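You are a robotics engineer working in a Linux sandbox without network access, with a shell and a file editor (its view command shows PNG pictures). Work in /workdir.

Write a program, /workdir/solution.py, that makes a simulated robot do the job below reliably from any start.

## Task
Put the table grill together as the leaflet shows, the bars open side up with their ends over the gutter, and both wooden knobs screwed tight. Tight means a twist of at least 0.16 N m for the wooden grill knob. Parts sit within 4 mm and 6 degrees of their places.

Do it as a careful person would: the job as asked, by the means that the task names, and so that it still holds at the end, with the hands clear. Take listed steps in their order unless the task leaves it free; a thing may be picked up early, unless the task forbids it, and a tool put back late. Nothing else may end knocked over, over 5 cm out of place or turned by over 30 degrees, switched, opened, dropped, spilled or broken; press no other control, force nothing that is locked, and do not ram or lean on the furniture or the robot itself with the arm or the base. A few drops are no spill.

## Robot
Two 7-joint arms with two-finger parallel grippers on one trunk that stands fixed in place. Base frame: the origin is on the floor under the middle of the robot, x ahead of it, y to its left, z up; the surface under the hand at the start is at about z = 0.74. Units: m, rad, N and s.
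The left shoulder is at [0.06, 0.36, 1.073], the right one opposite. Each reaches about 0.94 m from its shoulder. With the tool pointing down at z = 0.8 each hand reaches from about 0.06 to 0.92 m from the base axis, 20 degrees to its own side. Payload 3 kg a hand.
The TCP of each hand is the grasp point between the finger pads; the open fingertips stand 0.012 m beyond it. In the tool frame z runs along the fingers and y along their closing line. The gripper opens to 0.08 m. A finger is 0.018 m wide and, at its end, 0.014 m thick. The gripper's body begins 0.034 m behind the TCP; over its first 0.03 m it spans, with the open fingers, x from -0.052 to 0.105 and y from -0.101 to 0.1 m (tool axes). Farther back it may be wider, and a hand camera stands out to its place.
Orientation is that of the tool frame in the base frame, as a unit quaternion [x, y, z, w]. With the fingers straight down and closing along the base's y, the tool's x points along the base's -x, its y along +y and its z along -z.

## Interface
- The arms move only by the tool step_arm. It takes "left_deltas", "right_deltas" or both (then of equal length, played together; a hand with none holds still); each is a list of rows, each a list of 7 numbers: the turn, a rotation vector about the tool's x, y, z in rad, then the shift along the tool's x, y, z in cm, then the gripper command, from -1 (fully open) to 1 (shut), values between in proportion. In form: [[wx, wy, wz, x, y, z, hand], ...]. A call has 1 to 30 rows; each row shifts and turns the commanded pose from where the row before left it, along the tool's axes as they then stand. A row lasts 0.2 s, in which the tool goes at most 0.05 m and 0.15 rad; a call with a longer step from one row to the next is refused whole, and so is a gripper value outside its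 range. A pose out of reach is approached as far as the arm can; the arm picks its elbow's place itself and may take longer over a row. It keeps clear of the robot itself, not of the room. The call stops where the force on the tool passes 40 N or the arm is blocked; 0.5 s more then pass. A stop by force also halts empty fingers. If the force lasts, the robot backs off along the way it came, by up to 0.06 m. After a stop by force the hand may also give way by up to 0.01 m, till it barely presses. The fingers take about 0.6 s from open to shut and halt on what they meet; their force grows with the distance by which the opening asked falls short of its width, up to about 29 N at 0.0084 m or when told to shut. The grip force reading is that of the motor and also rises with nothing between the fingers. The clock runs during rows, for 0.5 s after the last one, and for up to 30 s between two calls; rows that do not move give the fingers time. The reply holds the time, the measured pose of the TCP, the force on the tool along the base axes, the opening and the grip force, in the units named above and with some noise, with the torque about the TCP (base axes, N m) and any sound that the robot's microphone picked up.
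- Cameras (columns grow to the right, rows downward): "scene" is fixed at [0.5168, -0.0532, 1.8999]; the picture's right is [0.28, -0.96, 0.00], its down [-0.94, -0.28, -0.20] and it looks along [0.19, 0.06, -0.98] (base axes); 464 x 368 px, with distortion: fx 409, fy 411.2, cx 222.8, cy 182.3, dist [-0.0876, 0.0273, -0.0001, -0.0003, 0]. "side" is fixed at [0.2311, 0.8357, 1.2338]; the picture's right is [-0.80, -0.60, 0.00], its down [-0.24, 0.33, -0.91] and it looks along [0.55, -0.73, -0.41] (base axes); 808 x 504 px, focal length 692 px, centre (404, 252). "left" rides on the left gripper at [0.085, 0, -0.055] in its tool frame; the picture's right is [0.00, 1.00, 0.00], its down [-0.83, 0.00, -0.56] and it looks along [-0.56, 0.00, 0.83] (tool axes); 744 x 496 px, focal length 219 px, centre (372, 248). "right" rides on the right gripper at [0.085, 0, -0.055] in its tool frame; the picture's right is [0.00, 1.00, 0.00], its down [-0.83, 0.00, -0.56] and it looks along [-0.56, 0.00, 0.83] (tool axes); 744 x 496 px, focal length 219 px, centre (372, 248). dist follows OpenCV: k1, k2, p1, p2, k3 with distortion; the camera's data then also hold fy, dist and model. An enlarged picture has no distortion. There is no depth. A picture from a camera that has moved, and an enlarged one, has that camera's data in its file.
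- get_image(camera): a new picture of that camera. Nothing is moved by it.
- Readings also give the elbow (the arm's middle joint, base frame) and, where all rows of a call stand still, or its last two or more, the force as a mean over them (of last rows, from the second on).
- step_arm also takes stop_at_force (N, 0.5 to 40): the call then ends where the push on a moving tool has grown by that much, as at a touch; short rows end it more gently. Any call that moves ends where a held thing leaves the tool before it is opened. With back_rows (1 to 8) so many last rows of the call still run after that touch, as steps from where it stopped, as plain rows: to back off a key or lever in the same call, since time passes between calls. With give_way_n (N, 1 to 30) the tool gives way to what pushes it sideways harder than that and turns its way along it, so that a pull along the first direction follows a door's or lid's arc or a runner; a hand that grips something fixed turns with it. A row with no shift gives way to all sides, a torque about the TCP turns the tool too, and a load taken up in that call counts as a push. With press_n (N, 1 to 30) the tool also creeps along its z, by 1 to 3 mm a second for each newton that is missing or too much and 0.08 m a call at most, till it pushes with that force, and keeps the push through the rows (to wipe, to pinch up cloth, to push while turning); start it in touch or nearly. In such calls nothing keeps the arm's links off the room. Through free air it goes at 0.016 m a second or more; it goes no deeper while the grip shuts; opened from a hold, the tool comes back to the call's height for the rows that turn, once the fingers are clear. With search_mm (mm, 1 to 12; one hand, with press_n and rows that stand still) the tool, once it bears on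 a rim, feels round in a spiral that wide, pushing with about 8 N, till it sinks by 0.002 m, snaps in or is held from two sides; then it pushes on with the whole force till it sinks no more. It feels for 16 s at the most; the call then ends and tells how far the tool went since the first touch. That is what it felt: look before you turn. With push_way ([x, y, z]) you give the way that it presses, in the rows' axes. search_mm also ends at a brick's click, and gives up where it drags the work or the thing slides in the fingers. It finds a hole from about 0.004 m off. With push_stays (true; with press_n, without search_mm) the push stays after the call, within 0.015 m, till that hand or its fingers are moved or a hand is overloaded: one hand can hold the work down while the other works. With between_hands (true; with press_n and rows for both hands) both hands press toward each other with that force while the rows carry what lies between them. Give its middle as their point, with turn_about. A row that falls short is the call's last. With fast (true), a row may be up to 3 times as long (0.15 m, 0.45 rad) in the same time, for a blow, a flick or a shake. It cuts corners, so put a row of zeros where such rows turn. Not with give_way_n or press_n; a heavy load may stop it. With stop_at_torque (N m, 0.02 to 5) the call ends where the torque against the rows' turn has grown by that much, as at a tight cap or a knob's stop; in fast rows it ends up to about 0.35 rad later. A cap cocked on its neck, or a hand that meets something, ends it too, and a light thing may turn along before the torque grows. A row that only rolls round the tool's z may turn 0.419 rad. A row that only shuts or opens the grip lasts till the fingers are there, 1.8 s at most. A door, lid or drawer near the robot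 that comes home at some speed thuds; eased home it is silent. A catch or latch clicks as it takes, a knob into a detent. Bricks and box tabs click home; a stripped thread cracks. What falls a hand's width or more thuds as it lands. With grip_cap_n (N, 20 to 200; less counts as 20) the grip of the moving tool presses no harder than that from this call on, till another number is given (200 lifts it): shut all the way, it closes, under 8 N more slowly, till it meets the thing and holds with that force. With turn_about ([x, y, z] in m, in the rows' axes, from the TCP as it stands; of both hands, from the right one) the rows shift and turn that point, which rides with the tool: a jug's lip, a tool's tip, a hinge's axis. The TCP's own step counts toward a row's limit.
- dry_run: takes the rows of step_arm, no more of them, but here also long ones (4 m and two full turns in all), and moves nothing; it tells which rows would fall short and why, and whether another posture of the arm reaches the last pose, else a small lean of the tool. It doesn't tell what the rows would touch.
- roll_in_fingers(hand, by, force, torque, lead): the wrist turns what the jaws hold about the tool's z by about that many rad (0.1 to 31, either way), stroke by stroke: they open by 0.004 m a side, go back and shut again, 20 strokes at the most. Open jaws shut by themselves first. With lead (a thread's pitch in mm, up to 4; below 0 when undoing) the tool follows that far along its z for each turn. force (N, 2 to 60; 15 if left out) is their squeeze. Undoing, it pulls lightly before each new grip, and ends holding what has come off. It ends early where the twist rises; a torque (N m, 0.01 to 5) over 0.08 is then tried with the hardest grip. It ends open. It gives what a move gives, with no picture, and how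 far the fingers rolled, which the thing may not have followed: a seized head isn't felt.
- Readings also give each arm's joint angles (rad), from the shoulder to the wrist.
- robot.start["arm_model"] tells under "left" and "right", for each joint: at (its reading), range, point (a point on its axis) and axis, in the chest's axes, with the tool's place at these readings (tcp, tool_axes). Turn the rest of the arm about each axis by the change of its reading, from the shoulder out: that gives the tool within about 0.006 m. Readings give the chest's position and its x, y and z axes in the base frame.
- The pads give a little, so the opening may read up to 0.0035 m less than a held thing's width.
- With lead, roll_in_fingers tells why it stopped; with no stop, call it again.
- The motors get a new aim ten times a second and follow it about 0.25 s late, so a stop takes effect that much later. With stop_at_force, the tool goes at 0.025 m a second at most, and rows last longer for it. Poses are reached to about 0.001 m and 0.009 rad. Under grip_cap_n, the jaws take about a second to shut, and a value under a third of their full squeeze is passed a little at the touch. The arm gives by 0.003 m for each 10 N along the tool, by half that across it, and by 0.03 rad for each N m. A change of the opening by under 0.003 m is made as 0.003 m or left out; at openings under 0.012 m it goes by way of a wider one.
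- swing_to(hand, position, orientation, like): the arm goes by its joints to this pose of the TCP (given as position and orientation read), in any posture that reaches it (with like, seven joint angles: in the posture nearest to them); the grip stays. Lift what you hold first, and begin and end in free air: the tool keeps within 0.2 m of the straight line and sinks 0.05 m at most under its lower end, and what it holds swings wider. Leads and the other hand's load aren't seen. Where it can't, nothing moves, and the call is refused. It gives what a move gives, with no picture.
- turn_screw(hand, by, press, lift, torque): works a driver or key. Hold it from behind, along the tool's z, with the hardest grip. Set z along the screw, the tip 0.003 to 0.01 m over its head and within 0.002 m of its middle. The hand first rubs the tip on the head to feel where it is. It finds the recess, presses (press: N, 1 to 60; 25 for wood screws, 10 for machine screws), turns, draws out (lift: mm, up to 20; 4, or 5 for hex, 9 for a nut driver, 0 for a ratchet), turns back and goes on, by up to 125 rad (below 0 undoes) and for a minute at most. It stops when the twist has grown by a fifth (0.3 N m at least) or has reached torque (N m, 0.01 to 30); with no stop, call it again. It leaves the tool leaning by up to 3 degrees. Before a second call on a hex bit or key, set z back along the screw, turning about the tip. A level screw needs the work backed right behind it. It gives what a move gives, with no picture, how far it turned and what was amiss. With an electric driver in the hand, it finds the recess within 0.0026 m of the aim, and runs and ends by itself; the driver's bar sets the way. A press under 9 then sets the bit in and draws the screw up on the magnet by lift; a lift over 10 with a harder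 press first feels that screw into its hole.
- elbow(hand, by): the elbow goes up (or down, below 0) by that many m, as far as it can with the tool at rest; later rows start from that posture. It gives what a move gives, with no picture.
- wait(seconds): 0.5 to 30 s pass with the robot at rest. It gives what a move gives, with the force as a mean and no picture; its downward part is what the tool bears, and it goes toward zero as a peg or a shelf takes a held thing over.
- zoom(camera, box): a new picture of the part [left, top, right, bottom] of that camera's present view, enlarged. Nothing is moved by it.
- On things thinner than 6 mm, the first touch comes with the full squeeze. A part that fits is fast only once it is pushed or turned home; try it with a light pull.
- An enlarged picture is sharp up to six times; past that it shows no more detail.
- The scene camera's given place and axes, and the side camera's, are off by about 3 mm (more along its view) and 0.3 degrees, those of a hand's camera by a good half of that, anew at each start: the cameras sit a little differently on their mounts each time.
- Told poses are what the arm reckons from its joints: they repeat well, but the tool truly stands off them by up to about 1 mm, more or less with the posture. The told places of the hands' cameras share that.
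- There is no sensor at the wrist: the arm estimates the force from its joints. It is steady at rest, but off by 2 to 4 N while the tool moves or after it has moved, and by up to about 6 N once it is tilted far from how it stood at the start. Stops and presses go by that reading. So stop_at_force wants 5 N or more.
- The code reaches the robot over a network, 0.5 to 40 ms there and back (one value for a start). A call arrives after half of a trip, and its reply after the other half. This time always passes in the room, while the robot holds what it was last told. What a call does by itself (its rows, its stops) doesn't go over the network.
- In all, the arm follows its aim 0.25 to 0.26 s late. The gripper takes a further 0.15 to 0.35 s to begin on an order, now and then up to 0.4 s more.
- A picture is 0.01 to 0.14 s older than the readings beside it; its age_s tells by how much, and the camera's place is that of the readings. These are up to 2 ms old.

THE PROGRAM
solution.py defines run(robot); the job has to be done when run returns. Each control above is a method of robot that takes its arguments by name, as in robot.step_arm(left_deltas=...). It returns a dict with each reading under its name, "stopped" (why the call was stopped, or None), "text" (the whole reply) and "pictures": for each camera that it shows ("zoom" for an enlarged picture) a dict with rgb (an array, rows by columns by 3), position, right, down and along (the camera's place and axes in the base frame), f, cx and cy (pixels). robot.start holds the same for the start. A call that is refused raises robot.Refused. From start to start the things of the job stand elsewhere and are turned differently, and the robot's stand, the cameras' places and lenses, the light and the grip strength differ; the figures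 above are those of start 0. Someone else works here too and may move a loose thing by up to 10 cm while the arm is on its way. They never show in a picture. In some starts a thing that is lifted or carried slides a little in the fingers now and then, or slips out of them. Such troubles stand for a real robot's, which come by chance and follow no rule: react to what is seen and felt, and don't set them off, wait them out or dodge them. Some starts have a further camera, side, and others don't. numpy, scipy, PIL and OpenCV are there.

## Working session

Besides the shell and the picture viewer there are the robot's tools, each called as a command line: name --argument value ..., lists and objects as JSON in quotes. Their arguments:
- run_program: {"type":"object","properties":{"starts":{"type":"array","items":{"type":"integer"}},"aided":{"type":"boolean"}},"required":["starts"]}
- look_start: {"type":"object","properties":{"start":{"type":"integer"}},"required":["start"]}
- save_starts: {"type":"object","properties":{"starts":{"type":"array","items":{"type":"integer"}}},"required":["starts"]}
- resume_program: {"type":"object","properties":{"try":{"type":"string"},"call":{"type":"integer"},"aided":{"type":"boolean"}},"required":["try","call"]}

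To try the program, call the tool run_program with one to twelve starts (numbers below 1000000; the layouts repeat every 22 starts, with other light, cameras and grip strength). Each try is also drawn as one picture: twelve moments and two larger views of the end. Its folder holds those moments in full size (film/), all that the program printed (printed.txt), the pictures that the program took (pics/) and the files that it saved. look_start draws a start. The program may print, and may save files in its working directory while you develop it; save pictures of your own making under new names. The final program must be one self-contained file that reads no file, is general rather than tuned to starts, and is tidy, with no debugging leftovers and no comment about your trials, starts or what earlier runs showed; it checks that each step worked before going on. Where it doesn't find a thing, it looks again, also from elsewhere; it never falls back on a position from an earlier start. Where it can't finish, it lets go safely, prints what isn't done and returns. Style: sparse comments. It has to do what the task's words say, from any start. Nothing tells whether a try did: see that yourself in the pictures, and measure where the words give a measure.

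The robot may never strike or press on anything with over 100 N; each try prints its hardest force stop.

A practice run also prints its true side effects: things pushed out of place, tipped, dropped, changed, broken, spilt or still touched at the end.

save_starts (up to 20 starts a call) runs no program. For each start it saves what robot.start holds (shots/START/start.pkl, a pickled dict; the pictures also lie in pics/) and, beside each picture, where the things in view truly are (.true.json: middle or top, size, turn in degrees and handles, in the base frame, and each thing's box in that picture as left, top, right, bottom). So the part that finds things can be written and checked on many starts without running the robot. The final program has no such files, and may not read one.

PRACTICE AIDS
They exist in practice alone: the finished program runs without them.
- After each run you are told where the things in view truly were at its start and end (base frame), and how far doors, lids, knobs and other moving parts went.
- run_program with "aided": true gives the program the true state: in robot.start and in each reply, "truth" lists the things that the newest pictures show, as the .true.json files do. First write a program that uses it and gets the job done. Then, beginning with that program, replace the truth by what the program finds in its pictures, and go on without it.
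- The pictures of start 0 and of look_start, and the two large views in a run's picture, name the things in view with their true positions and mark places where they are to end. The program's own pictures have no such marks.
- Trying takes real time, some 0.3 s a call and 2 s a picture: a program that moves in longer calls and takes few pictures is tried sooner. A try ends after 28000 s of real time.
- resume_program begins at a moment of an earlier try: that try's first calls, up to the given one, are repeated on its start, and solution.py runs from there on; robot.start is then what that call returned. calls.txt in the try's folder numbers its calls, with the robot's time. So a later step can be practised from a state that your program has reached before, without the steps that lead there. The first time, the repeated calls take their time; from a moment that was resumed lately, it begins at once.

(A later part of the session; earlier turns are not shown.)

```bash
cd /workdir && cat src/20_vision.py
```

```text
# ---------------------------------------------------------------- pictures and model fitting

def thin_edges(image):
    """Strength (0 to 1) and direction (in eighths of a half turn) of an image's edges."""
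    gx, gy = (cv2.Sobel(image, cv2.CV_32F, *order, scale=1 / 8) for order in ((1, 0), (0, 1)))
    xx, yy, xy = (np.einsum('ijk,ijk->ij', a, b) for a, b in ((gx, gx), (gy, gy), (gx, gy)))
    # What is left of the gradient after blurring is shade, not an edge.
    sx, sy = cv2.GaussianBlur(gx, (0, 0), 3), cv2.GaussianBlur(gy, (0, 0), 3)
    size = np.sqrt(xx + yy)
    sharp = size - .8 * np.sqrt(np.einsum('ijk,ijk->ij', sx, sx) + np.einsum('ijk,ijk->ij', sy, sy))
    angle = np.arctan2(cv2.GaussianBlur(2 * xy, (0, 0), 1), cv2.GaussianBlur(xx - yy, (0, 0), 1)) / 2
    rows, columns = np.indices(size.shape, np.float32)
    du, dv = np.cos(angle), np.sin(angle)
    ridge = ((size >= cv2.remap(size, columns + du, rows + dv, cv2.INTER_LINEAR))
             & (size > cv2.remap(size, columns - du, rows - dv, cv2.INTER_LINEAR)))
    return ridge * edge_strength(sharp, grain(size)), (angle * np.float32(8 / np.pi) + 4) % 8


def grain(gradient):
    sample = gradient[::3, ::3]
    return float(np.percentile(sample[sample > 0], 25)) if sample.any() else 1.


def edge_strength(gradient, noise):
    above = np.maximum(gradient - 1.2 * noise, 0)
    return above / (above + noise + 1.5)


def chroma(rgb):
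    logs = np.log(rgb.astype(np.float32) + 4)
    return logs[..., ::2] - logs[..., 1:2]


def likeness(colours, tint):
    """A tint is the chroma relative to the table's, and how far that may be off."""
    return np.exp(-((colours - np.float32(tint[:2])) ** 2).sum(-1) / np.float32(2 * tint[2] ** 2))


def edge_maps(edges, blur, shrink=1):
    """For eight directions, how much nearer to an edge each pixel is than its surroundings are."""
    strength, direction = edges
    maps = []
    for k in range(8):
        lines = strength * np.clip(1.6 - abs((direction - k + 4) % 8 - 4), 0, 1)
        lines = cv2.resize(lines, None, fx=1 / shrink, fy=1 / shrink, interpolation=cv2.INTER_AREA)
        near = np.minimum(cv2.GaussianBlur(lines, (0, 0), blur / shrink) * (2.5 * blur), 1)
        width = int(10 * blur / shrink) | 1
        maps.append((120 * (near - .7 * cv2.blur(near, (width, width)))).astype(np.int8))
    return np.array(maps)


def direction_bins(tangents):
    return np.round(np.arctan2(tangents[..., 1], tangents[..., 0]) * 8 / np.pi).astype(int) % 8


class Thing:
    def __init__(self, kind, T):
        self.kind, self.solid, self.T = kind, kind.solid, T
        self.match = 0

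    @property
    def place(self):
        return self.T[:3, 3]


class View:
    """An undistorted picture. Its camera T may be corrected by a fit, as far as doubt allows."""

    def __init__(self, rgb, T, focal, centre, doubt, camera, hands):
        self.rgb, self.T, self.focal, self.centre = rgb, T, focal, centre
        self.doubt, self.camera, self.hands = doubt, camera, hands
        image = cv2.GaussianBlur(np.sqrt(rgb.astype(np.float32) + 4) * 16, (0, 0), .8)
        self.image = cv2.transform(image, 1.8 * np.eye(3) - .8 / 3)
        self.size = np.array(rgb.shape[1::-1])
        self.noise = grain(norm(self.image[2:, 1:-1] - self.image[:-2, 1:-1], axis=2) / 2 ** .5)
        self.maps = {}

    @property
    def eye(self):
        return self.T[:3, 3]

    def project(self, points):
        local = (points - self.eye) @ self.T[:3, :3]
        return self.centre + self.focal * local[..., :2] / np.maximum(local[..., 2:], 1e-3)

    def depth(self, points):
        return (points - self.eye) @ self.T[:3, 2]

    def shows(self, points, others=()):
        pixels = self.project(points)
        seen = ((pixels > 5) & (pixels < self.size - 6)).all(1)
        blockers = [(solid, T, 1.5) for solid, T in self.hands] + [(o.solid, o.T, -.15) for o in others]
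        for solid, T, margin in blockers:
            back = inv(T)
            eye, local = apply(back, self.eye), apply(back, points)
            sight = unit(local - eye)
            near = np.flatnonzero(seen & (norm(np.cross(sight, eye), axis=1) < solid.radius))
            if len(near):
                seen[near] = ~solid.hides(eye, local[near], margin)
        return seen

    def visible(self, thing, others, most=500):
        solid = thing.solid
        index = solid.outline(apply(inv(thing.T), self.eye), 1 + len(solid.points) // (3 * most))
        return index[self.shows(apply(thing.T, solid.points[index]), [o for o in others if o is not thing])]

    def colours(self, points):
        pixels = np.clip(self.project(points).round().astype(int), 1, self.size - 2)
        return np.mean([self.rgb[pixels[:, 1] + i, pixels[:, 0] + j] for i, j in np.ndindex(2, 2)], axis=0)

    def edge_maps(self, level):
        if not self.maps:
            self.maps['edges'] = thin_edges(self.image)
        if level not in self.maps:
            self.maps[level] = edge_maps(self.maps['edges'], 1.2 * 2 ** level, 2 ** level)
        return self.maps[level]

    def edges_near(self, points, tangents, reach):
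        """Offsets and strengths of the edges that run beside the model's points, and the pixel normals."""
        pixels = self.project(points)
        along = self.project(points + .1 * tangents) - pixels
        length = norm(along, axis=1) * 10
        along = unit(along)
        normal = along[:, ::-1] * (-1, 1)
        offsets = np.arange(-reach - 2, reach + 3)
        profile = 0
        for slide in np.linspace(-1, 1, 5):
            grid = (pixels + along * np.minimum(3, 1.5 * length[:, None]) * slide)[:, None]
            grid = (grid + offsets[:, None] * normal[:, None]).astype(np.float32)
            profile = profile + cv2.remap(self.image, grid, None, cv2.INTER_LINEAR, borderMode=cv2.BORDER_REPLICATE)
        change = (profile[:, 2:] - profile[:, :-2]) / 10
        slope = norm(change, axis=2)
        shade = norm(cv2.GaussianBlur(change, (13, 1), 3), axis=2)[:, 1:-1]
        before, here, after = slope[:, :-2], slope[:, 1:-1], slope[:, 2:]
        fine = np.clip(.5 * (before - after) / np.minimum(before - 2 * here + after, -1e-6), -.5, .5)
        strength = edge_strength(here - .8 * shade, .6 * self.noise) * ((here > before) & (here >= after))
        return offsets[2:-2] + fine, strength, normal

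    def plan_view(self, low, size, step, height, image=None):
        """The picture as it falls on the level plane at that height; rows run along y."""
        axes = self.T[:3, :3].T
        corner = np.r_[low, height] - self.eye
        camera = np.array([[self.focal, 0, self.centre[0]], [0, self.focal, self.centre[1]], [0, 0, 1]])
        warp = camera @ np.c_[axes[:, :2] * step, axes @ corner]
        return cv2.warpPerspective(self.image if image is None else image, warp, tuple(map(int, size)),
                                   flags=cv2.INTER_LINEAR | cv2.WARP_INVERSE_MAP)


def balance(tangents):
    """Weights under which the few edges across a part count nearly as much as its long ones."""
    lengthwise = abs(tangents[:, 0]) > .95
    share = lengthwise.mean()
    weights = np.where(lengthwise, 1 / (share + .1), 1 / (1.1 - share))
    return weights / weights.sum()


def grope(thing, views, doubt, others=(), tries=1500):
    """Annealed random search for the pose near the thing's present one that lies best on the edges."""
    solid, start, sights = thing.solid, thing.T, []
    for view in views:
        index = view.visible(thing, others)
        if len(index) > 8:
            weights = np.cumsum(balance(solid.tangents[index]))
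            index = index[np.searchsorted(weights, (np.arange(110) + .5) / 110)]
            sights.append((view, solid.points[index] @ start[:3, :3].T, solid.tangents[index] @ start[:3, :3].T))
    if not sights:
        return
    reach = norm(doubt[:3], axis=0).max() + .3 * solid.radius * norm(doubt[3:], axis=0).max()
    samples, width = RANDOM.normal(size=(tries, 6)) * 1.3, .45
    while True:
        steps = samples @ doubt.T
        turns = Rotation.from_rotvec(steps[:, 3:]).as_matrix().transpose(0, 2, 1)
        score = -(samples ** 2).sum(1) * .35
        for view, arms, tangents in sights:
            points = arms @ turns + (start[:3, 3] + steps[:, :3])[:, None]
            pixels = view.project(points)
            bins = direction_bins(view.project(points + .1 * tangents @ turns) - pixels)
            blur = .6 * width * reach * view.focal / view.depth(start[:3, 3])
            level = int(np.clip(np.round(np.log2(max(blur, 1) / 1.2)), 0, 3))
            maps = view.edge_maps(level)
            cells = np.clip((pixels + .5) / 2 ** level, 0, np.array(maps.shape[:0:-1]) - 1).astype(int)
            score += maps[bins, cells[..., 1], cells[..., 0]].mean(1) / len(sights)
        best = samples[np.argsort(-score)[:40]]
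        if width * reach < .4:
            break
        samples = np.r_[best, np.repeat(best, 12, 0) + RANDOM.normal(size=(480, 6)) * width]
        width *= .65
    thing.T = nudged(start, doubt @ best[0])


def fit(doubts, views, others=(), blurs=(2, 1.5, 1.1, .9, .8, .7)):
    """Pulls the things (keys of doubts) and the cameras onto the edges; sets each thing's match."""
    blocks = list(doubts) + list(views)
    roots = list(doubts.values()) + [view.doubt for view in views]
    state = np.zeros(6 * len(blocks))
    everything = list({*others, *doubts})
    for count, blur in enumerate(blurs):
        if count in (0, 3):
            seen = [(i, j, blocks[j].visible(thing, everything))
                    for i, thing in enumerate(doubts) for j in range(len(doubts), len(blocks))]
        normal, pull, hits = np.eye(len(state)), -state, [[] for _ in doubts]
        for i, j, index in seen:
            thing, view = blocks[i], blocks[j]
            if len(index) < 6:
                continue
            points, tangents = apply(thing.T, thing.solid.points[index]), thing.solid.tangents[index]
            depth = view.depth(points)
            width = (blur * np.hypot(1, .35 * view.focal / depth))[:, None]
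            offsets, strength, across = view.edges_near(points, tangents @ thing.T[:3, :3].T, int(3 * width.mean()) + 4)
            votes = strength * np.exp(-(offsets / width) ** 2 / 2)
            total = votes.sum(1)
            error = (votes * offsets).sum(1) / np.maximum(total, 1e-9)
            slant = (across * (view.project(points) - view.centre)).sum(1)
            slope = np.c_[across * view.focal, -slant] @ view.T[:3, :3].T / depth[:, None]
            J = np.c_[np.c_[slope, np.cross(points - thing.place, slope)] @ roots[i],
                      -np.c_[slope, np.cross(points - view.eye, slope)] @ roots[j]]
            weight = total / (total + .3) * (blur / width[:, 0] / 1.5) ** 2
            slots = np.r_[6 * i:6 * i + 6, 6 * j:6 * j + 6]
            normal[np.ix_(slots, slots)] += J.T @ (J * weight[:, None])
            pull[slots] += J.T @ (weight * error)
            chance = strength.mean(1) * 2.5 * width[:, 0]
            hits[i].append(np.c_[np.minimum(total, 1) - .5 * np.minimum(chance, 1), abs(tangents[:, 0]) > .95])
        step = 1.25 * np.linalg.solve(normal, pull)
        state += step
        for k, block in enumerate(blocks):
            block.T = nudged(block.T, roots[k] @ step[6 * k:6 * k + 6])
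    for thing, found in zip(doubts, hits):
        value, lengthwise = np.vstack(found or [np.zeros((0, 2))]).T
        thing.parts = [value[lengthwise == k].sum() / ((lengthwise == k).sum() + 2) for k in (0, 1)]
        thing.seen = len(value)
        thing.match = np.sqrt(np.prod(np.maximum(thing.parts, 0)))
    covariance = inv(normal)
    for k, thing in enumerate(doubts):
        thing.error = np.sqrt(np.diag(roots[k] @ covariance[6 * k:6 * k + 6, 6 * k:6 * k + 6] @ roots[k].T))


def tinted(thing, views, others=()):
    """How well the thing's upper faces have its colour."""
    points = apply(thing.T, thing.solid.top(thing.T, 120)) + (0, 0, .3)
    shares = [likeness(chroma(view.colours(points[view.shows(points, {thing, *others})])) - view.camera.white, thing.kind.tint)
              for view in views]
    return np.concatenate(shares).sum() / (sum(map(len, shares)) + 1)


def in_line(A, B, length):
    between = inv(A) @ B
    aligned = abs(between[0, 0]) > .98 if length > 50 else between[0, 0] > .9
    return aligned and between[2, 2] > .9 and abs(between[0, 3]) < length and norm(between[1:3, 3]) < 6


class Plan:
    """A view laid out on a level plane, in which resting things are sought at every place and heading."""

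    def __init__(self, view, low, high, height, step, rim=160):
        self.view, self.low, self.high, self.height, self.step = view, np.array(low), np.array(high), height, step
        self.origin = self.low - rim
        size = 2 * np.ceil((self.high + rim - self.origin) / step)
        image = view.plan_view(self.origin - step / 4, size, step / 2, height)
        self.maps = edge_maps(thin_edges(image), 1.5, 2)
        rgb = view.plan_view(self.origin - step / 4, size, step / 2, height, view.rgb)
        self.colours = chroma(cv2.resize(rgb, None, fx=.5, fy=.5, interpolation=cv2.INTER_AREA)) - view.camera.white

    def flatten(self, points):
        eye = self.view.eye
        return (eye + (points - eye) * (self.height - eye[2]) / (points[:, 2:] - eye[2]))[:, :2]

    def scan(self, kind, rest, floor, most, taken=(), tried=[], cell=260):
        """The likeliest poses of that kind lying in that way on a floor of that height."""
        solid, found = kind.solid, []
        free = np.ones(self.colours.shape[:2], np.uint8)
        for thing in taken:
            corners = box((-143, 143), (-88, 88), (20, 70)) if thing.kind is BODY else thing.solid.corners
            corners = (self.flatten(apply(thing.T, corners)) - self.origin) / self.step
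            cv2.fillConvexPoly(free, cv2.convexHull(corners.round().astype(np.int32)), 0)
        counts = np.ceil((self.high - self.low) / cell).astype(int)
        size = np.ceil((self.high - self.low) / counts / self.step).astype(int)
        tinted = (100 * likeness(self.colours, kind.tint) - 50).astype(np.int8)
        windows = sliding_window_view(np.r_[self.maps, tinted[None]] * free.astype(np.int8), size[::-1], (1, 2))
        upright = abs(rest[2, 0]) > .9
        mirrored = kind.twins is END_FOR_END and abs(rest[2, 1]) < .01 or kind is BRICK
        yaws = [0] if upright else np.arange(0, 180 if mirrored else 360, min(12, 90 * self.step / solid.radius))
        for corner in self.low + np.array(list(np.ndindex(*counts))) * size * self.step:
            middle = corner + size * self.step / 2
            best, best_yaw = np.zeros(size[::-1], np.int16), np.zeros(size[::-1], np.float32)
            for yaw in yaws:
                T = shift(*middle, floor) @ turn('z', yaw) @ rest
                index = solid.glance(apply(inv(T), self.view.eye), 64)
                points = apply(T, solid.points[index])
                flat = self.flatten(points)
                bins = direction_bins(self.flatten(points + solid.tangents[index] @ T[:3, :3].T) - flat)
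                top = self.flatten(apply(T, solid.top(T, 32)))
                flat, bins = np.r_[flat, top], np.r_[bins, np.full(len(top), 8)]
                cells = np.round((flat - middle + corner - self.origin) / self.step).astype(int)
                cells = np.clip(cells, 0, np.array(windows.shape[2:0:-1]) - 1)
                score = windows[bins, cells[:, 1], cells[:, 0]].sum(0, dtype=np.int16)
                best_yaw[score > best] = yaw
                np.maximum(best, score, out=best)
            rows, columns = np.nonzero((best == cv2.dilate(best, np.ones((5, 5)))) & (best > 0))
            for k in np.argsort(-best[rows, columns])[:8 * (most + len(tried))]:
                row, column = rows[k], columns[k]
                place = corner + np.array([column, row]) * self.step
                # The template was made for the cell's middle; undo the parallax of being off it.
                rise = (floor + 1.5 * rest[2, 3] - self.height) * (kind is not BODY)
                place = place - (place - middle) * rise / (self.view.eye[2] - self.height)
                found.append((best[row, column] / 64 / 120, shift(*place, floor) @ turn('z', best_yaw[row, column]) @ rest))
        poses = []
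        for _, T in sorted(found, key=lambda pair: -pair[0]):
            if len(poses) < most and not any(in_line(T, other, solid.high[0]) for other in poses + tried):
                poses.append(T)
        return poses


def stitch(views):
    """One view from enlargements that were taken from the same place."""
    focal = min(view.focal for view in views)
    low = np.min([-v.centre * focal / v.focal for v in views], axis=0)
    high = np.max([(v.size - v.centre) * focal / v.focal for v in views], axis=0)
    size = tuple(map(int, high - low))
    total, weight = np.zeros(size[::-1] + (3,), np.float32), np.zeros(size[::-1], np.float32)
    for view in views:
        scale = focal / view.focal
        warp = np.c_[np.eye(2) * scale, -low - view.centre * scale]
        rows, columns = (np.minimum(np.arange(n), np.arange(n)[::-1]).astype(np.float32) for n in view.size[::-1])
        share = cv2.warpAffine(np.minimum.outer(rows, columns), warp, size)
        total += cv2.warpAffine(view.rgb, warp, size, flags=cv2.INTER_CUBIC) * share[..., None]
        weight += share
    rgb = (total / np.maximum(weight, 1e-3)[..., None] + .5).astype(np.uint8)
    return View(rgb, views[0].T, focal, -low, views[0].doubt, views[0].camera, views[0].hands)
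```

```bash
cd /workdir && cat src/30_robot.py src/40_bench.py
```

```text
# ---------------------------------------------------------------- arms and cameras

class Trouble(Exception):
    """A step went wrong, so that the things have to be looked at anew."""


def tool_down(place, yaw=0, pitch=0):
    """At yaw 0 the hand's camera is toward the robot; pitch swings the fingertips away from it."""
    return shift(*place) @ turn('z', yaw) @ turn('y', 180 - pitch)


def rigid(place, axes):
    return pose(1000 * np.array(place), Rotation.from_matrix(axes).as_matrix())


def eased(count):
    return (1 - np.cos(np.arange(1, count + 1) * np.pi / count)) / 2


class Camera:
    def __init__(self, name, picture):
        self.name, self.lens = name, picture
        self.size = np.array(picture['rgb'].shape[1::-1])
        self.told = self.told_pose(picture)
        self.fix, self.white = np.eye(4), np.zeros(2, np.float32)

    @staticmethod
    def told_pose(picture):
        return rigid(picture['position'], np.c_[picture['right'], picture['down'], picture['along']])

    def pixels(self, T, points):
        lens, local = self.lens, apply(inv(T), points)
        local[:, 2] = np.maximum(local[:, 2], .2 * norm(local, axis=1))
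        matrix = np.array([[lens['f'], 0, lens['cx']], [0, lens.get('fy', lens['f']), lens['cy']], [0, 0, 1]])
        distortion = np.array(lens.get('dist', np.zeros(5)), float)
        return cv2.projectPoints(local, np.zeros(3), np.zeros(3), matrix, distortion)[0][:, 0]


class Arm:
    UPPER, FORE, WRIST_OFFSET, TOOL = 326.6, 392.8, 88, 207

    def __init__(self, name, start):
        model = start['arm_model'][name]
        chest = rigid(start['chest position'], np.transpose(start['chest axes']))
        self.name, self.side = name, 1 if name == 'left' else -1
        self.shoulder = apply(chest, 1000 * np.array(model['point'][1]))
        self.rolls = np.sort(self.side * np.degrees(model['range'][6]))
        self.camera = Camera(name, start['pictures'][name])
        self.opening, self.load, self.in_hand, self.grasp = 80, None, None, None
        self.read(start)
        self.mount = inv(self.T) @ self.camera.told

    def read(self, reply):
        def reading(key):
            return np.array(reply[f'{self.name}_{key}'])
        self.width, self.squeeze = 1000 * reading('grip_width'), reading('finger_force')
        self.force, self.elbow = reading('contact_force'), 1000 * reading('elbow')
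        self.roll = self.side * np.degrees(reading('joint angles')[6])
        self.stand(pose(1000 * reading('position'), Rotation.from_quat(reading('orientation')).as_matrix()))

    def stand(self, T):
        self.T = T
        if self.load:
            self.load.T = T @ self.in_hand

    def posture(self, T):
        """With the elbow up: the reach to spare, the forearm's twist and the tool's roll."""
        z = T[:3, 2]
        forearm = unit((T[:3, 3] - self.shoulder) * (1, 1, 0))
        for _ in range(4):
            out = unit(forearm - (forearm @ z) * z)
            arm = T[:3, 3] - self.TOOL * z - self.WRIST_OFFSET * out - self.shoulder
            length, level = norm(arm), unit(arm * (1, 1, 0))
            corner = np.arccos(min(1, (self.FORE ** 2 + length ** 2 - self.UPPER ** 2) / (2 * self.FORE * length)))
            dip = corner + .21 - np.arcsin(arm[2] / length)
            forearm = level * np.cos(dip) - UP * np.sin(dip)
        under = -level * np.sin(dip) - UP * np.cos(dip)
        twist = np.degrees(np.arctan2(z @ np.cross(forearm, under), z @ under))
        roll = np.degrees(np.arctan2(-out @ T[:3, 1], -out @ T[:3, 0]))
        return self.UPPER + self.FORE - length, twist, self.rolls.mean() + wrap(roll - self.rolls.mean())

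    def strain(self, T):
        """How awkward that pose is; infinite where the arm cannot take it."""
        spare, twist, roll = self.posture(T)
        room = min(roll - self.rolls[0], self.rolls[1] - roll)
        if spare < 6 or abs(twist) > 125 or room < 8:
            return np.inf
        return max(0, 25 - spare) / 10 + max(0, abs(twist) - 70) / 30 + max(0, 30 - room) / 15 + abs(roll) / 120

    def line(self, start, goal, speed=45):
        """Poses, one for each row, that turn the way round on which the wrist keeps off its stop."""
        quaternion = Rotation.from_matrix(goal[:3, :3] @ start[:3, :3].T).as_quat()
        swing = heading(goal[:3, 3] - self.shoulder) - heading(start[:3, 3] - self.shoulder)
        roll = self.posture(start)[2]
        natural = swing + self.posture(goal)[2] - (self.roll + wrap(roll - self.roll) if start is self.T else roll)
        yaw = wrap(2 * np.degrees(np.arctan2(quaternion[2], quaternion[3])))
        if abs(yaw) > 30:
            yaw = natural + wrap(yaw - natural)
        step = step_between(start, pose(goal[:3, 3], (turn('z', -yaw) @ goal)[:3, :3]))
        rows = max(norm(step[:3]) / speed, (norm(step[3:]) + np.radians(abs(yaw))) / .145)
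        path = []
        for s in eased(int(np.ceil(1.58 * rows)) or 1):
            T = nudged(start, s * step)
            path.append(pose(T[:3, 3], (turn('z', s * yaw) @ T)[:3, :3]))
        return path

    def through(self, goals, speed=45):
        return [T for start, goal in zip([self.T] + goals, goals) for T in self.line(start, goal, speed)]

    def rows(self, path):
        rows = []
        for A, B in zip([self.T] + path, path):
            step = inv(A) @ B
            turned = Rotation.from_matrix(step[:3, :3]).as_rotvec()
            rows.append(np.r_[turned, step[:3, 3] / 10, 1 - self.opening / 40].tolist())
        return rows

    def solids(self, camera):
        opening = 2 * round(self.width / 2)
        if camera is self.camera:
            return [(hand_solid(opening, False), self.T)]
        along = unit(apply(self.T, np.array([0, 0, -self.TOOL])) - self.elbow)
        across = unit(np.cross(UP, along))
        return [(hand_solid(opening), self.T), (FOREARM, pose(self.elbow, np.c_[across, np.cross(along, across), along]))]


class Rig:
    def __init__(self, robot):
        self.robot = robot
        self.arms = self.left, self.right = Arm('left', robot.start), Arm('right', robot.start)
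        self.scene = Camera('scene', robot.start['pictures']['scene'])

    def other(self, arm):
        return self.right if arm is self.left else self.left

    def call(self, control, **arguments):
        try:
            reply = getattr(self.robot, control)(**arguments)
        except self.robot.Refused as refusal:
            raise Trouble(f'{control} was refused: {refusal}')
        if 'left_position' in reply:
            for arm in self.arms:
                arm.read(reply)
        DEV.called(self, control, arguments, reply)  # DEV
        return reply

    def play(self, paths, **options):
        """Takes the hands along their paths together; tells why they were stopped, if they were."""
        count = max(map(len, paths.values()))
        rows = {f'{arm.name}_deltas': arm.rows(path + path[-1:] * (count - len(path))) for arm, path in paths.items()}
        for first in range(0, count, 30):
            reply = self.call('step_arm', **{key: value[first:first + 30] for key, value in rows.items()}, **options)
            if reply['stopped']:
                return reply['stopped']

    def move(self, ways, speed=45, within=6):
        """Takes each hand through its poses in free air, and corrects it till it is that near the last."""
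        paths = {arm: arm.through(goals, speed) + goals[-1:] for arm, goals in ways.items()}
        for _ in range(3):
            stopped = self.play(paths)
            if stopped:
                raise Trouble(stopped)
            misses = {arm: np.hypot(*np.multiply(gap(arm.T, goals[-1]), (1, 1.5))) for arm, goals in ways.items()}
            paths = {arm: arm.through(ways[arm][-1:]) + ways[arm][-1:] for arm in ways if misses[arm] > within}
            if not paths:
                return
        if max(misses.values()) > 6:
            raise Trouble('a hand did not get to its place')

    def feel(self, arm, goal, force=6, speed=1.5):
        """A slow straight move that ends at a touch; tells how far it fell short."""
        step = step_between(arm.T, goal)
        count = int(max(norm(step[:3]) / speed, norm(step[3:]) / .02)) + 1
        self.play({arm: [nudged(arm.T, step * (k + 1) / count) for k in range(count)]}, stop_at_force=force)
        return (goal[:3, 3] - arm.T[:3, 3]) @ unit(step[:3])

    def grip(self, openings):
        for arm, opening in openings.items():
            arm.opening = opening
        self.play({arm: [arm.T] for arm in openings})

    def zoom(self, camera, low, high):
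        size = np.clip((high - low) / camera.size, 1 / 6, .999).max() * camera.size
        low = np.clip((low + high - size) / 2, 0, camera.size - size)
        picture = self.call('zoom', camera=camera.name, box=[*map(int, low), *map(int, low + size)])['pictures']['zoom']
        told = camera.told_pose(picture)
        for arm in self.arms:
            if arm.camera is camera:
                arm.stand(told @ inv(arm.mount))
        doubt = spread(.7, .08) if camera is self.scene else spread(.4, .1)
        return View(picture['rgb'], told @ camera.fix, picture['f'], np.array([picture['cx'], picture['cy']]) - .5,
                    doubt, camera, [solid for arm in self.arms for solid in arm.solids(camera)])

    def look(self, arm, points, border=10):
        """An enlarged view of those points from that hand, or from the scene camera if there is none."""
        camera = arm.camera if arm else self.scene
        pixels = camera.pixels((arm.T @ arm.mount if arm else camera.told) @ camera.fix, points)
        pixels = np.clip(pixels, 0, camera.size)
        return self.zoom(camera, pixels.min(0) - border, pixels.max(0) + border)

    def mosaic(self, low, high, focal=1150):
        """The scene camera's view of that part of the table, put together from enlargements."""
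        camera = self.scene
        pixels = camera.pixels(camera.told, grid(low, high, 20, TABLE + 20))
        pixels = pixels[((pixels > 0) & (pixels < camera.size)).all(1)]
        size = np.floor(camera.size * min(1, camera.lens['f'] / focal))
        counts = np.ceil((np.ptp(pixels, axis=0) - 6) / (size - 6)).astype(int)
        corners = pixels.min(0) + np.array(list(np.ndindex(*counts))) * (size - 6)
        return stitch([self.zoom(camera, corner, corner + size) for corner in corners
                       if ((pixels > corner + 3) & (pixels < corner + size - 3)).all(1).sum() > 8])

    def calibrate(self, arm):
        """Finds how the camera truly sits on the hand, from its view of the open fingers."""
        pads = Thing(FingerPads(), arm.T)
        view = self.look(arm, apply(arm.T, pads.solid.points), 18)
        view.T, view.hands, pads.T = arm.mount, [], np.eye(4)
        grope(pads, [view], spread(2, 0))
        view.T, view.doubt, pads.T = inv(pads.T) @ view.T, spread(2, .17), np.eye(4)
        fit({pads: spread(0, 0)}, [view])
        if pads.match > .4:
            arm.camera.fix = inv(arm.mount) @ view.T
        DEV.log('pads', arm.name, pads.match, arm.camera.fix[:3, 3])  # DEV


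# ---------------------------------------------------------------- what lies where

TABLE_LOW, TABLE_HIGH = (480, -680), (960, 680)


def resting(along, about, rise=0, tilt=0):
    return spread((along, along, rise), (tilt, tilt, about))


def clearance(solid, T, others, most=10):
    """The least distance from a solid in that pose to those things; below 0 where they overlap."""
    for other in others:
        between = inv(T) @ other.T
        if norm(between[:3, 3]) < solid.radius + other.solid.radius + most:
            most = solid.nearest(apply(between, other.solid.points), most)
            most = other.solid.nearest(apply(inv(between), solid.points), most)
    return most


def balance_white(view, others):
    """Takes the commonest colour on the middle of the table for the table's."""
    points = grid((570, -300), (900, 300), 12, TABLE)
    colours = chroma(view.colours(points[view.shows(points, others)]))
    white = np.median(colours, 0)
    for radius in (.15, .06, .03, .03):
        off = norm(colours - white, axis=1)
        white = np.median(colours[off <= max(radius, np.percentile(off, 10))], 0)
    view.camera.white = white.astype(np.float32)


def find_body(scene, views):
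    """Finds the grill's body, and by it how the scene camera truly stands."""
    brackets = box((-126, -116, -106, 106, 116, 126), (-115, -108, -100), [46.3])

    def brightness(body):
        points = apply(body.T, brackets)
        return np.concatenate([v.colours(points[v.shows(points, [body])])[:, 1] for v in [scene] + views]).mean()

    scene.doubt, bodies = spread(0, 0), []
    for T in Plan(scene, (500, -400), (950, 400), TABLE + 72, 4, rim=220).scan(BODY, LEVEL, TABLE, 2):
        body = min((Thing(BODY, T @ twin) for twin in END_FOR_END), key=brightness)
        grope(body, [scene], resting(4, 1.2), tries=500)
        fit({body: resting(3, 1, 5)}, [scene])
        bodies.append(body)
    body = max(bodies, key=lambda body: body.match)
    told, first = scene.T @ inv(scene.camera.fix), body.T
    grope(body, views, resting(6, .4, 4))
    fit({body: resting(5, 1, 5)}, views)
    scene.T, scene.doubt = body.T @ inv(first) @ scene.T, spread(4, .3)
    fit({body: resting(3, 1, 3)}, views + [scene])
    scene.camera.fix = inv(told) @ scene.T
    return body


def overlap(thing, other):
    if BODY in (thing.kind, other.kind):
        return clearance(thing.solid, thing.T, [other]) < -1.4
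    inner = apply(inv(other.T) @ thing.T, thing.solid.spots * .75)
    return ((inner @ other.solid.hull[:, :3].T + other.solid.hull[:, 3]).max(1) < 1).mean() > .03


def judge(kind, T, views, others, tilt=None):
    """Fits a guessed part to the views that show it best; its merit tells how likely it is there."""
    thing = Thing(kind, T)
    spots = apply(T, thing.solid.spots[:30])
    shown = sorted(views[1:], key=lambda v: -v.shows(spots, others).mean() / norm(v.eye - thing.place))
    views = views[:1] + shown[:2]
    if tilt:
        doubt = resting(0, 12, 0, 2 * tilt) if kind is KNOB else resting(0, 1.5, 0, tilt)
        sight, across = thing.place - views[0].eye, unit(np.cross(UP, T[:3, 0] + .01))
        doubt[:3, :3] = np.c_[np.cross(across, UP) * (2 + kind.solid.radius / 30), across * 2, sight / sight[2] * 7]
        grope(thing, views, doubt, others, tries=800)
    fit({thing: resting(2, 3, 3, 3)}, views, others)
    thing.merit = thing.match + .25 * min(tinted(thing, views, others), .6)
    return thing


def find_parts(views, known, low, high, kinds):
    """Adds to the known things the parts that the first view shows in that region."""
    for view in views:
        view.doubt = spread(0, 0)
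    plan = Plan(views[0], low, high, TABLE + 32, 2)
    found, guesses, tried = known, [], {kind: [] for kind in kinds}
    for rests, tilt in ((1, 1), (2, 1), (3, 2), (1, 5)):
        sure = [thing for thing in found if thing in known or thing.merit > thing.kind.merit + .06]
        for kind in kinds:
            missing = kind.count - sum(thing.kind is kind for thing in sure)
            for rest in kind.rests[:rests] * (missing > 0):
                poses = plan.scan(kind, rest, TABLE + 11, missing + 6, sure, tried[kind] * (tilt < 5))
                tried[kind] += poses
                fresh = [judge(kind, T, views, sure, tilt) for T in poses]
                # A bearer also looks much the same a notch farther on.
                guesses += fresh + [judge(kind, guess.T @ shift(notch), views, sure) for guess in fresh
                                    if kind is BEARER and guess.merit > .45 for notch in (-42, 42)]
        found = list(known)
        for guess in sorted(guesses, key=lambda guess: guess.kind.merit - guess.merit):
            DEV.guess(guess)  # DEV
            wanted = sum(thing.kind is guess.kind for thing in found) < guess.kind.count
            if wanted and guess.merit > guess.kind.merit and not any(overlap(guess, thing) for thing in found):
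                found.append(guess)
    return found


class Room:
    """How far each place on the table is from its edge and from all that stands there but the body."""
    STEP = 4

    def __init__(self, scene, body):
        size = np.subtract(TABLE_HIGH, TABLE_LOW) // self.STEP
        rgb = scene.plan_view(TABLE_LOW, size, self.STEP, TABLE, cv2.blur(scene.rgb, (3, 3)))
        bare = (likeness(chroma(rgb) - scene.camera.white, TABLE_TINT) > .1) & (rgb.min(2) > 0)
        points = grid(TABLE_LOW, np.subtract(TABLE_HIGH, self.STEP), self.STEP, TABLE)
        back = inv(body.T)
        hidden = BODY.solid.hides(apply(back, scene.eye), apply(back, points), 6).reshape(size).T
        hidden |= (norm(np.maximum(abs(apply(back, points)[:, :2]) - (143, 88), 0), axis=1) < 6).reshape(size).T
        free = cv2.medianBlur((bare | hidden).astype(np.uint8), 5)
        free[:, :int(np.median(free[len(free) // 5:-len(free) // 5].argmax(1)))] = 0
        self.distances = self.STEP * cv2.distanceTransform(np.pad(free, 1), cv2.DIST_L2, 5)[1:-1, 1:-1]
        cv2.imwrite('room.png', np.hstack([rgb[..., ::-1], np.repeat(np.clip(self.distances * 2 + 60. * free, 0, 255)[..., None], 3, 2).astype(np.uint8)]))  # DEV

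    def around(self, points):
        cells = np.round((points[..., :2] - TABLE_LOW) / self.STEP).astype(int)
        cells = np.clip(cells, 0, np.array(self.distances.shape[::-1]) - 1)
        return self.distances[cells[..., 1], cells[..., 0]]
```

```bash
cd /workdir && cat src/50_plan.py
```

```text
# ---------------------------------------------------------------- grasps and plans

class Grasp:
    """The tool's pose in a part's frame, what the jaws span there, and how much it is to be avoided."""

    def __init__(self, T, width, cost, play):
        self.T, self.width, self.cost, self.play = T, width, cost, play
        self.openings = [width + more for more in play]
        self.release = max(12, width + 4)


def grasps(kind, width, tip, cost=0, pitches=(0, 6, 12, 20, 28), side=LEVEL, play=(3, 5, 8, 14)):
    """Grasps from above with the fingertips at that point, once the part is turned by side."""
    found = []
    for flip, pitch, sign in itertools.product((0, 180), pitches, (-1, 1)):
        T = inv(side) @ tool_down(np.add(tip, (0, 0, pitch / 12)), flip, sign * pitch) @ shift(z=-12)
        if not any(np.allclose(twin @ T, grasp.T) for twin in kind.twins for grasp in found):
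            found.append(Grasp(T, width, cost + pitch / 12, play))
    return found


GRASPS = {
    BODY: [grasp for sign in (-1, 1) for side, tips in ((LEVEL, box(range(-105, 106, 35), [86.5], [53])),
                                                        (turn('z', 90), box((-42, 42), [141.5], [66])))
           for tip in tips for grasp in grasps(BODY, 3, tip * (1, sign, 1), 0, (0, 12, 24), side)],
    BRICK: grasps(BRICK, 45, (0, 0, -2.5)) + grasps(BRICK, 45, (0, 0, 2), .5) + grasps(BRICK, 45, (0, 0, 4.5), 2),
    BEARER: grasps(BEARER, 4, (0, 0, 2.5), play=(8, 14)),
    GUTTER: grasps(GUTTER, 1.2, (0, 13.9, -2), play=(6.8, 10.8)),
    BAR: grasps(BAR, 1.5, (0, 11.25, 1.6), play=(6.5,)),
    KNOB: (grasps(KNOB, 24, (-17, 0, -12), 0, (0, 15)) + grasps(KNOB, 32, (11, 0, -12), 0, (0, 15))
           + grasps(KNOB, 52, (0, 0, -10), 2, (0,), turn('z', 90)) + grasps(KNOB, 32, (0, 0, 2), 0, (0,), turn('y', -90))),
}


class Slot:
    """A part's place in the body's frame."""

    def __init__(self, kind, T):
        self.kind, self.T = kind, T
        # Where a wall is too near for the fingers, a brick is set on one edge and let go leaning.
        leans = (0, 5, -5, 8, -8, 11, -11) if kind is BRICK else (0,)
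        edges = [shift(0, -22.5 * np.sign(lean), -12.5) for lean in leans]
        self.releases = [T @ edge @ turn('x', lean) @ inv(edge) for lean, edge in zip(leans, edges)]

    def miss(self, thing, body):
        """How far, and by what angle, the thing is off this place."""
        between = inv(body.T @ self.T) @ thing.T
        if self.kind is KNOB:
            return norm(between[:3, 3]), np.degrees(np.arccos(min(1, between[0, 0])))
        return min((gap(between, twin) for twin in self.kind.twins), key=lambda miss: miss[1])


STEPS = [
    [Slot(BRICK, shift(u, 0, 32.5) @ turn('z', 90)) for u in (-94.5, -31.5, 31.5, 94.5)],
    [Slot(BEARER, shift(0, v, z)) for v, z in ((72, 77), (-72, 71))],
    [Slot(GUTTER, shift(0, -103.5, 57))],
    [Slot(BAR, shift(u, -6.4, 87.4) @ turn('z', 90) @ turn('y', -2.4)) for u in range(-105, 106, 42)],
    [Slot(KNOB, shift(u, 0, EAR_TOP + 26) @ turn('y', -90)) for u in (-STUD_U, STUD_U)],
]


def raised(T, height):
    return shift(z=height) @ T


def bottom(solid, T):
    return apply(T, solid.corners)[:, 2].min()


def hand_room(T, opening, things, floor):
    """The hand's clearance from the things, from the floor under the fingers and from the table's back."""
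    solid = hand_solid(opening)
    corners = apply(T, solid.corners)
    heights = corners[:, 2] - np.where(solid.corners[:, 2] > -10, floor - 1.5, TABLE + 18)
    return clearance(solid, T, things, min(6, heights.min(), 945 - corners[:, 0].max()))


def tightness(room):
    return np.inf if room < .7 else 3 / room - .5


def first(items):
    return items[0]


def pose_cost(arm, T):
    return arm.strain(T) + 6 * abs(T[2, 1]) if T[2, 2] < -.75 else np.inf


def take_cost(arm, T, grasp, thing, things):
    """The cost of taking a thing with the tool in that pose, and the opening to do it with."""
    cost = pose_cost(arm, T)
    if cost == np.inf:
        return cost, None
    others = [other for other in things if other is not thing]
    floor = bottom(thing.solid, thing.T)
    rooms = [min(hand_room(T, opening, others, floor), (opening - grasp.width) / 2 + .5) for opening in grasp.openings]
    best = np.argmax(np.add(rooms, np.arange(len(rooms)) / 100))
    return cost + tightness(rooms[best]), grasp.openings[best]


def give_cost(arm, slot, body, grasp, things):
    """The cost of leaving a part in that slot, and the tool's pose for it."""
    best = np.inf, None
    tools = [body.T @ release @ twin @ grasp.T for release in slot.releases for twin in slot.kind.twins]
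    for cost, T in sorted(((pose_cost(arm, T), T) for T in tools), key=first):
        for drop in (0, 1.5, 3):
            if cost + drop / 2 < best[0]:
                room = hand_room(raised(T, drop), grasp.release, things, TABLE)
                best = min(best, (cost + drop / 2 + tightness(room), raised(T, drop)), key=first)
    return best


def meeting(tools, ceiling, body):
    """The cost and pose of a part in free air in which each arm reaches its tool pose in the part's frame."""
    left, right = (tools[arm][:3, 2] for arm in sorted(tools, key=lambda arm: -arm.side))
    level = pose(axes=Rotation.align_vectors([0, 1, 0], right - left)[0].as_matrix())
    options = []
    for yaw, lean, roll in itertools.product((0, -25, 25), (0, -25, 25), range(0, 360, 30)):
        R = turn('z', yaw) @ turn('x', lean) @ turn('y', roll) @ level
        if max((R @ T)[2, 2] for T in tools.values()) < .2:
            low = min(bottom(hand_solid(50), R @ T) for T in tools.values())
            for place in ((660, 250), (660, -250), (640, 180), (640, -180), (660, 0)):
                M = shift(*place, ceiling + 20 - low) @ R
                cost = sum(max(arm.strain(M @ T), arm.strain(M @ T @ shift(z=-70))) for arm, T in tools.items())
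                over = (abs(apply(inv(body.T), M[:3, 3])[:2]) < (200, 140)).all()
                options.append((cost + (M[2, 3] - TABLE) / 80 + over, M))
    return min(options + [(np.inf, None)], key=first)


class Route:
    """How a part gets into a slot: straight, or passed from hand to hand where its grasp won't do."""

    def __init__(self, job, slot):
        self.job, self.slot, self.kind, self.known = job, slot, slot.kind, {}

    def onward(self, arm, held, passes):
        """The cost from that hold on, and the other hand's (twin, grasp) if the part has to be passed."""
        if (arm, held, passes) not in self.known:
            if passes == 0:
                step = give_cost(arm, self.slot, self.job.body, held, self.job.things)[0], None
            else:
                step = self.onward(arm, held, 0)
                step = step if step[0] < np.inf else self.passing(arm, held, passes)
            self.known[arm, held, passes] = step
        return self.known[arm, held, passes]

    def passing(self, arm, held, passes):
        other, options = self.job.rig.other(arm), []
        for grasp in GRASPS[self.kind]:
            cost = self.onward(other, grasp, passes - 1)[0] + grasp.cost + 5
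            for twin in self.kind.twins[::6 if self.kind is KNOB else 1]:
                T = twin @ grasp.T
                if cost < np.inf and T[:3, 2] @ held.T[:3, 2] < .4:
                    room = clearance(hand_solid(grasp.openings[-1]), T, [Hand(held.openings[-1], held.T)], 12)
                    options.append((cost + tightness(room / 2 - 1) - .5 * T[:3, 2] @ held.T[:3, 2], twin, grasp))
        for cost, twin, grasp in sorted(options, key=first)[:4]:
            if cost < np.inf:
                cost += meeting({arm: held.T, other: twin @ grasp.T}, self.job.ceiling, self.job.body)[0]
            if cost < np.inf:
                return cost, (twin, grasp)
        return np.inf, None

    def takes(self, things):
        """Each way to take one of the things: (cost, arm, thing, twin, grasp, opening)."""
        for thing, arm in itertools.product(things, self.job.rig.arms):
            way = norm(thing.place - self.job.body.place) / 300
            for twin, grasp in itertools.product(self.kind.twins, GRASPS[self.kind]):
                cost, opening = take_cost(arm, thing.T @ twin @ grasp.T, grasp, thing, self.job.things)
                if cost < np.inf:
                    yield cost + grasp.cost + way, arm, thing, twin, grasp, opening

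    def best_take(self, things):
        takes = sorted(self.takes(things), key=first)
        for passes in range(3):
            best = np.inf, None
            for cost, arm, thing, twin, grasp, opening in takes:
                if cost + 5 * passes < best[0]:
                    best = min(best, (cost + self.onward(arm, grasp, passes)[0], (arm, thing, twin, grasp, opening)),
                               key=first)
            if best[1]:
                DEV.log('plan', best[0], 'passes', passes, best[1][0].name, best[1][3].T[:3, 3], 'opening', best[1][4])  # DEV
                return best[1]


def footing(places, yaw, room, parts):
    """For the body at each of those places: how far its feet are from any edge, and it from any part."""
    axes = turn('z', yaw)[:3, :3]
    feet = room.around(places[:, None] + box((-128, 128), (-73, 73), [0]) @ axes.T).min(1) - 11
    points = np.vstack([apply(part.T, part.solid.points[::12]) for part in parts] + [np.zeros(3)])
    local = abs((points[None] - places[:, None]) @ axes)[..., :2]
    sizes = np.where(points[:, 2:] > TABLE + 42, (192, 123), (143, 88))
    return np.minimum(feet, (local - sizes).max(2).min(1))


def station(arms, body, room, parts):
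    """The pose of the body in which the hands reach all its places and it hinders the taking of no part."""
    left, right = arms
    points = np.vstack([apply(part.T, part.solid.points[::12]) for part in parts] + [np.zeros(3)])
    holds = {part: [T for twin in part.kind.twins for grasp in GRASPS[part.kind]
                    for T in [part.T @ twin @ grasp.T] if T[2, 2] < -.96][::2] for part in parts}

    def spare(arm, T, point, yaw=0, pitch=0):
        return arm.posture(tool_down(apply(T, np.array(point)), yaw, pitch))[0]

    def awkwardness(T):
        reach = [spare(left, T, (u, 0, 100), 0, 6) for u in (-110, 110)]
        reach += [max(spare(arm, T, (u, 0, 110)) for arm in arms) for u in (-STUD_U, STUD_U)]
        if any(part.kind in (BRICK, BEARER, GUTTER) for part in parts):
            reach += [spare(right, T, (0, v, 90), 90, pitch) for v, pitch in ((72, 0), (-72, 0), (-118, 12))]
            reach += [spare(right, T, (u, 0, 45), 0, 6) for u in (-110, 110)]
        stand = footing(T[None, :3, 3], heading(T[:3, 0]), room, parts)[0]
        ears = (abs(apply(inv(T), points)[:, :2]) - (192, 20)).max(1).min()
        way, angle = gap(body.T, T)
        return (np.exp((16 - min(reach)) / 8) + np.exp((16 - stand) / 8) + np.exp((12 - ears) / 8)
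                + way / 400 + angle / 150 + 1.5 * (T is not body.T))

    def hindrance(part, T):
        rooms = []
        for hold in holds[part]:
            rooms.append(clearance(hand_solid(30), hold, [Thing(BODY, T)], 10))
            if rooms[-1] == 10:
                break
        return min(4, np.exp((6 - max(rooms + [0])) / 3))

    poses = [shift(x, y, body.place[2]) @ turn('z', yaw)
             for x in range(610, 711, 10) for y in range(-160, 121, 10) for yaw in (-90, 90)
             if abs(wrap(yaw - heading(body.T[:3, 0]))) < 110]
    best = np.inf, body.T
    for cost, T in sorted(((awkwardness(T), T) for T in poses + [body.T]), key=first):
        if cost < best[0]:
            best = min(best, (cost + sum(hindrance(part, T) - hindrance(part, shift(z=-1000)) for part in parts), T), key=first)
    return best[1]


def body_way(body, goal, room, parts):
    """Poses that slide the body to the goal, in each as near to it as there is room for."""
    yaw, angle = heading(body.T[:3, 0]), wrap(heading(goal[:3, 0]) - heading(body.T[:3, 0]))
    way, places = [body.T], grid((600, -200), (820, 200), 6, body.place[2])
    for turned in np.arange(0, angle, np.copysign(15, angle))[:-1]:
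        stand = np.minimum(*(footing(places, yaw + turned + a, room, parts) for a in (0, np.copysign(10, angle))))
        cost = np.exp((16 - stand) / 6) + norm(places - goal[:3, 3], axis=1) / 40
        way.append(shift(*places[np.argmin(cost + norm(places - way[-1][:3, 3], axis=1) / 100)]) @ turn('z', yaw + turned))
    return way + [goal]


def sampled(way, length, angle):
    """Poses along the way, at most that far apart, and nearer to each other toward its ends."""
    marks = np.cumsum([0] + [np.divide(gap(A, B), (length, angle)).max() + 1e-6 for A, B in zip(way, way[1:])])
    shares = np.interp(eased(int(1.58 * marks[-1]) + 1) * marks[-1], marks, range(len(way))) - 1e-9
    return [nudged(way[int(s)], s % 1 * step_between(way[int(s)], way[int(s) + 1])) for s in shares]


def wall_grips(arms, way, things):
    """A grasp on the body's walls for each hand, with which both can follow the way."""
    poses, options = way[:1] + sampled(way, 80, 30), []
    for arm in arms:
        options.append([])
        for grasp in GRASPS[BODY]:
            strains = [arm.strain(T @ grasp.T) for T in poses]
            rolls = [arm.posture(T @ grasp.T)[2] for T in poses]
            if max(strains) < np.inf and abs(np.diff(rolls)).max() < 90:
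                cost = max(strains) + grasp.cost + tightness(hand_room(way[0] @ grasp.T, 20, things, TABLE))
                options[-1].append((cost, grasp))
    pairs = []
    for (a, left), (b, right) in itertools.product(*options):
        apart = norm(left.T[:3, 3] - right.T[:3, 3])
        abreast = min((T @ left.T)[1, 3] - (T @ right.T)[1, 3] for T in poses)
        offset = norm(left.T[:2, 3] + right.T[:2, 3]) / 2
        if apart > 150 and abreast > 60 and a + b < np.inf:
            pairs.append((a + b + offset / 60 + 150 / abreast, left, right))
    for _, left, right in sorted(pairs, key=first):
        if clearance(hand_solid(20), left.T, [Hand(20, right.T)], 40) > 35:
            return left, right


class Hand:
    def __init__(self, opening, T):
        self.solid, self.T = hand_solid(opening), T
```

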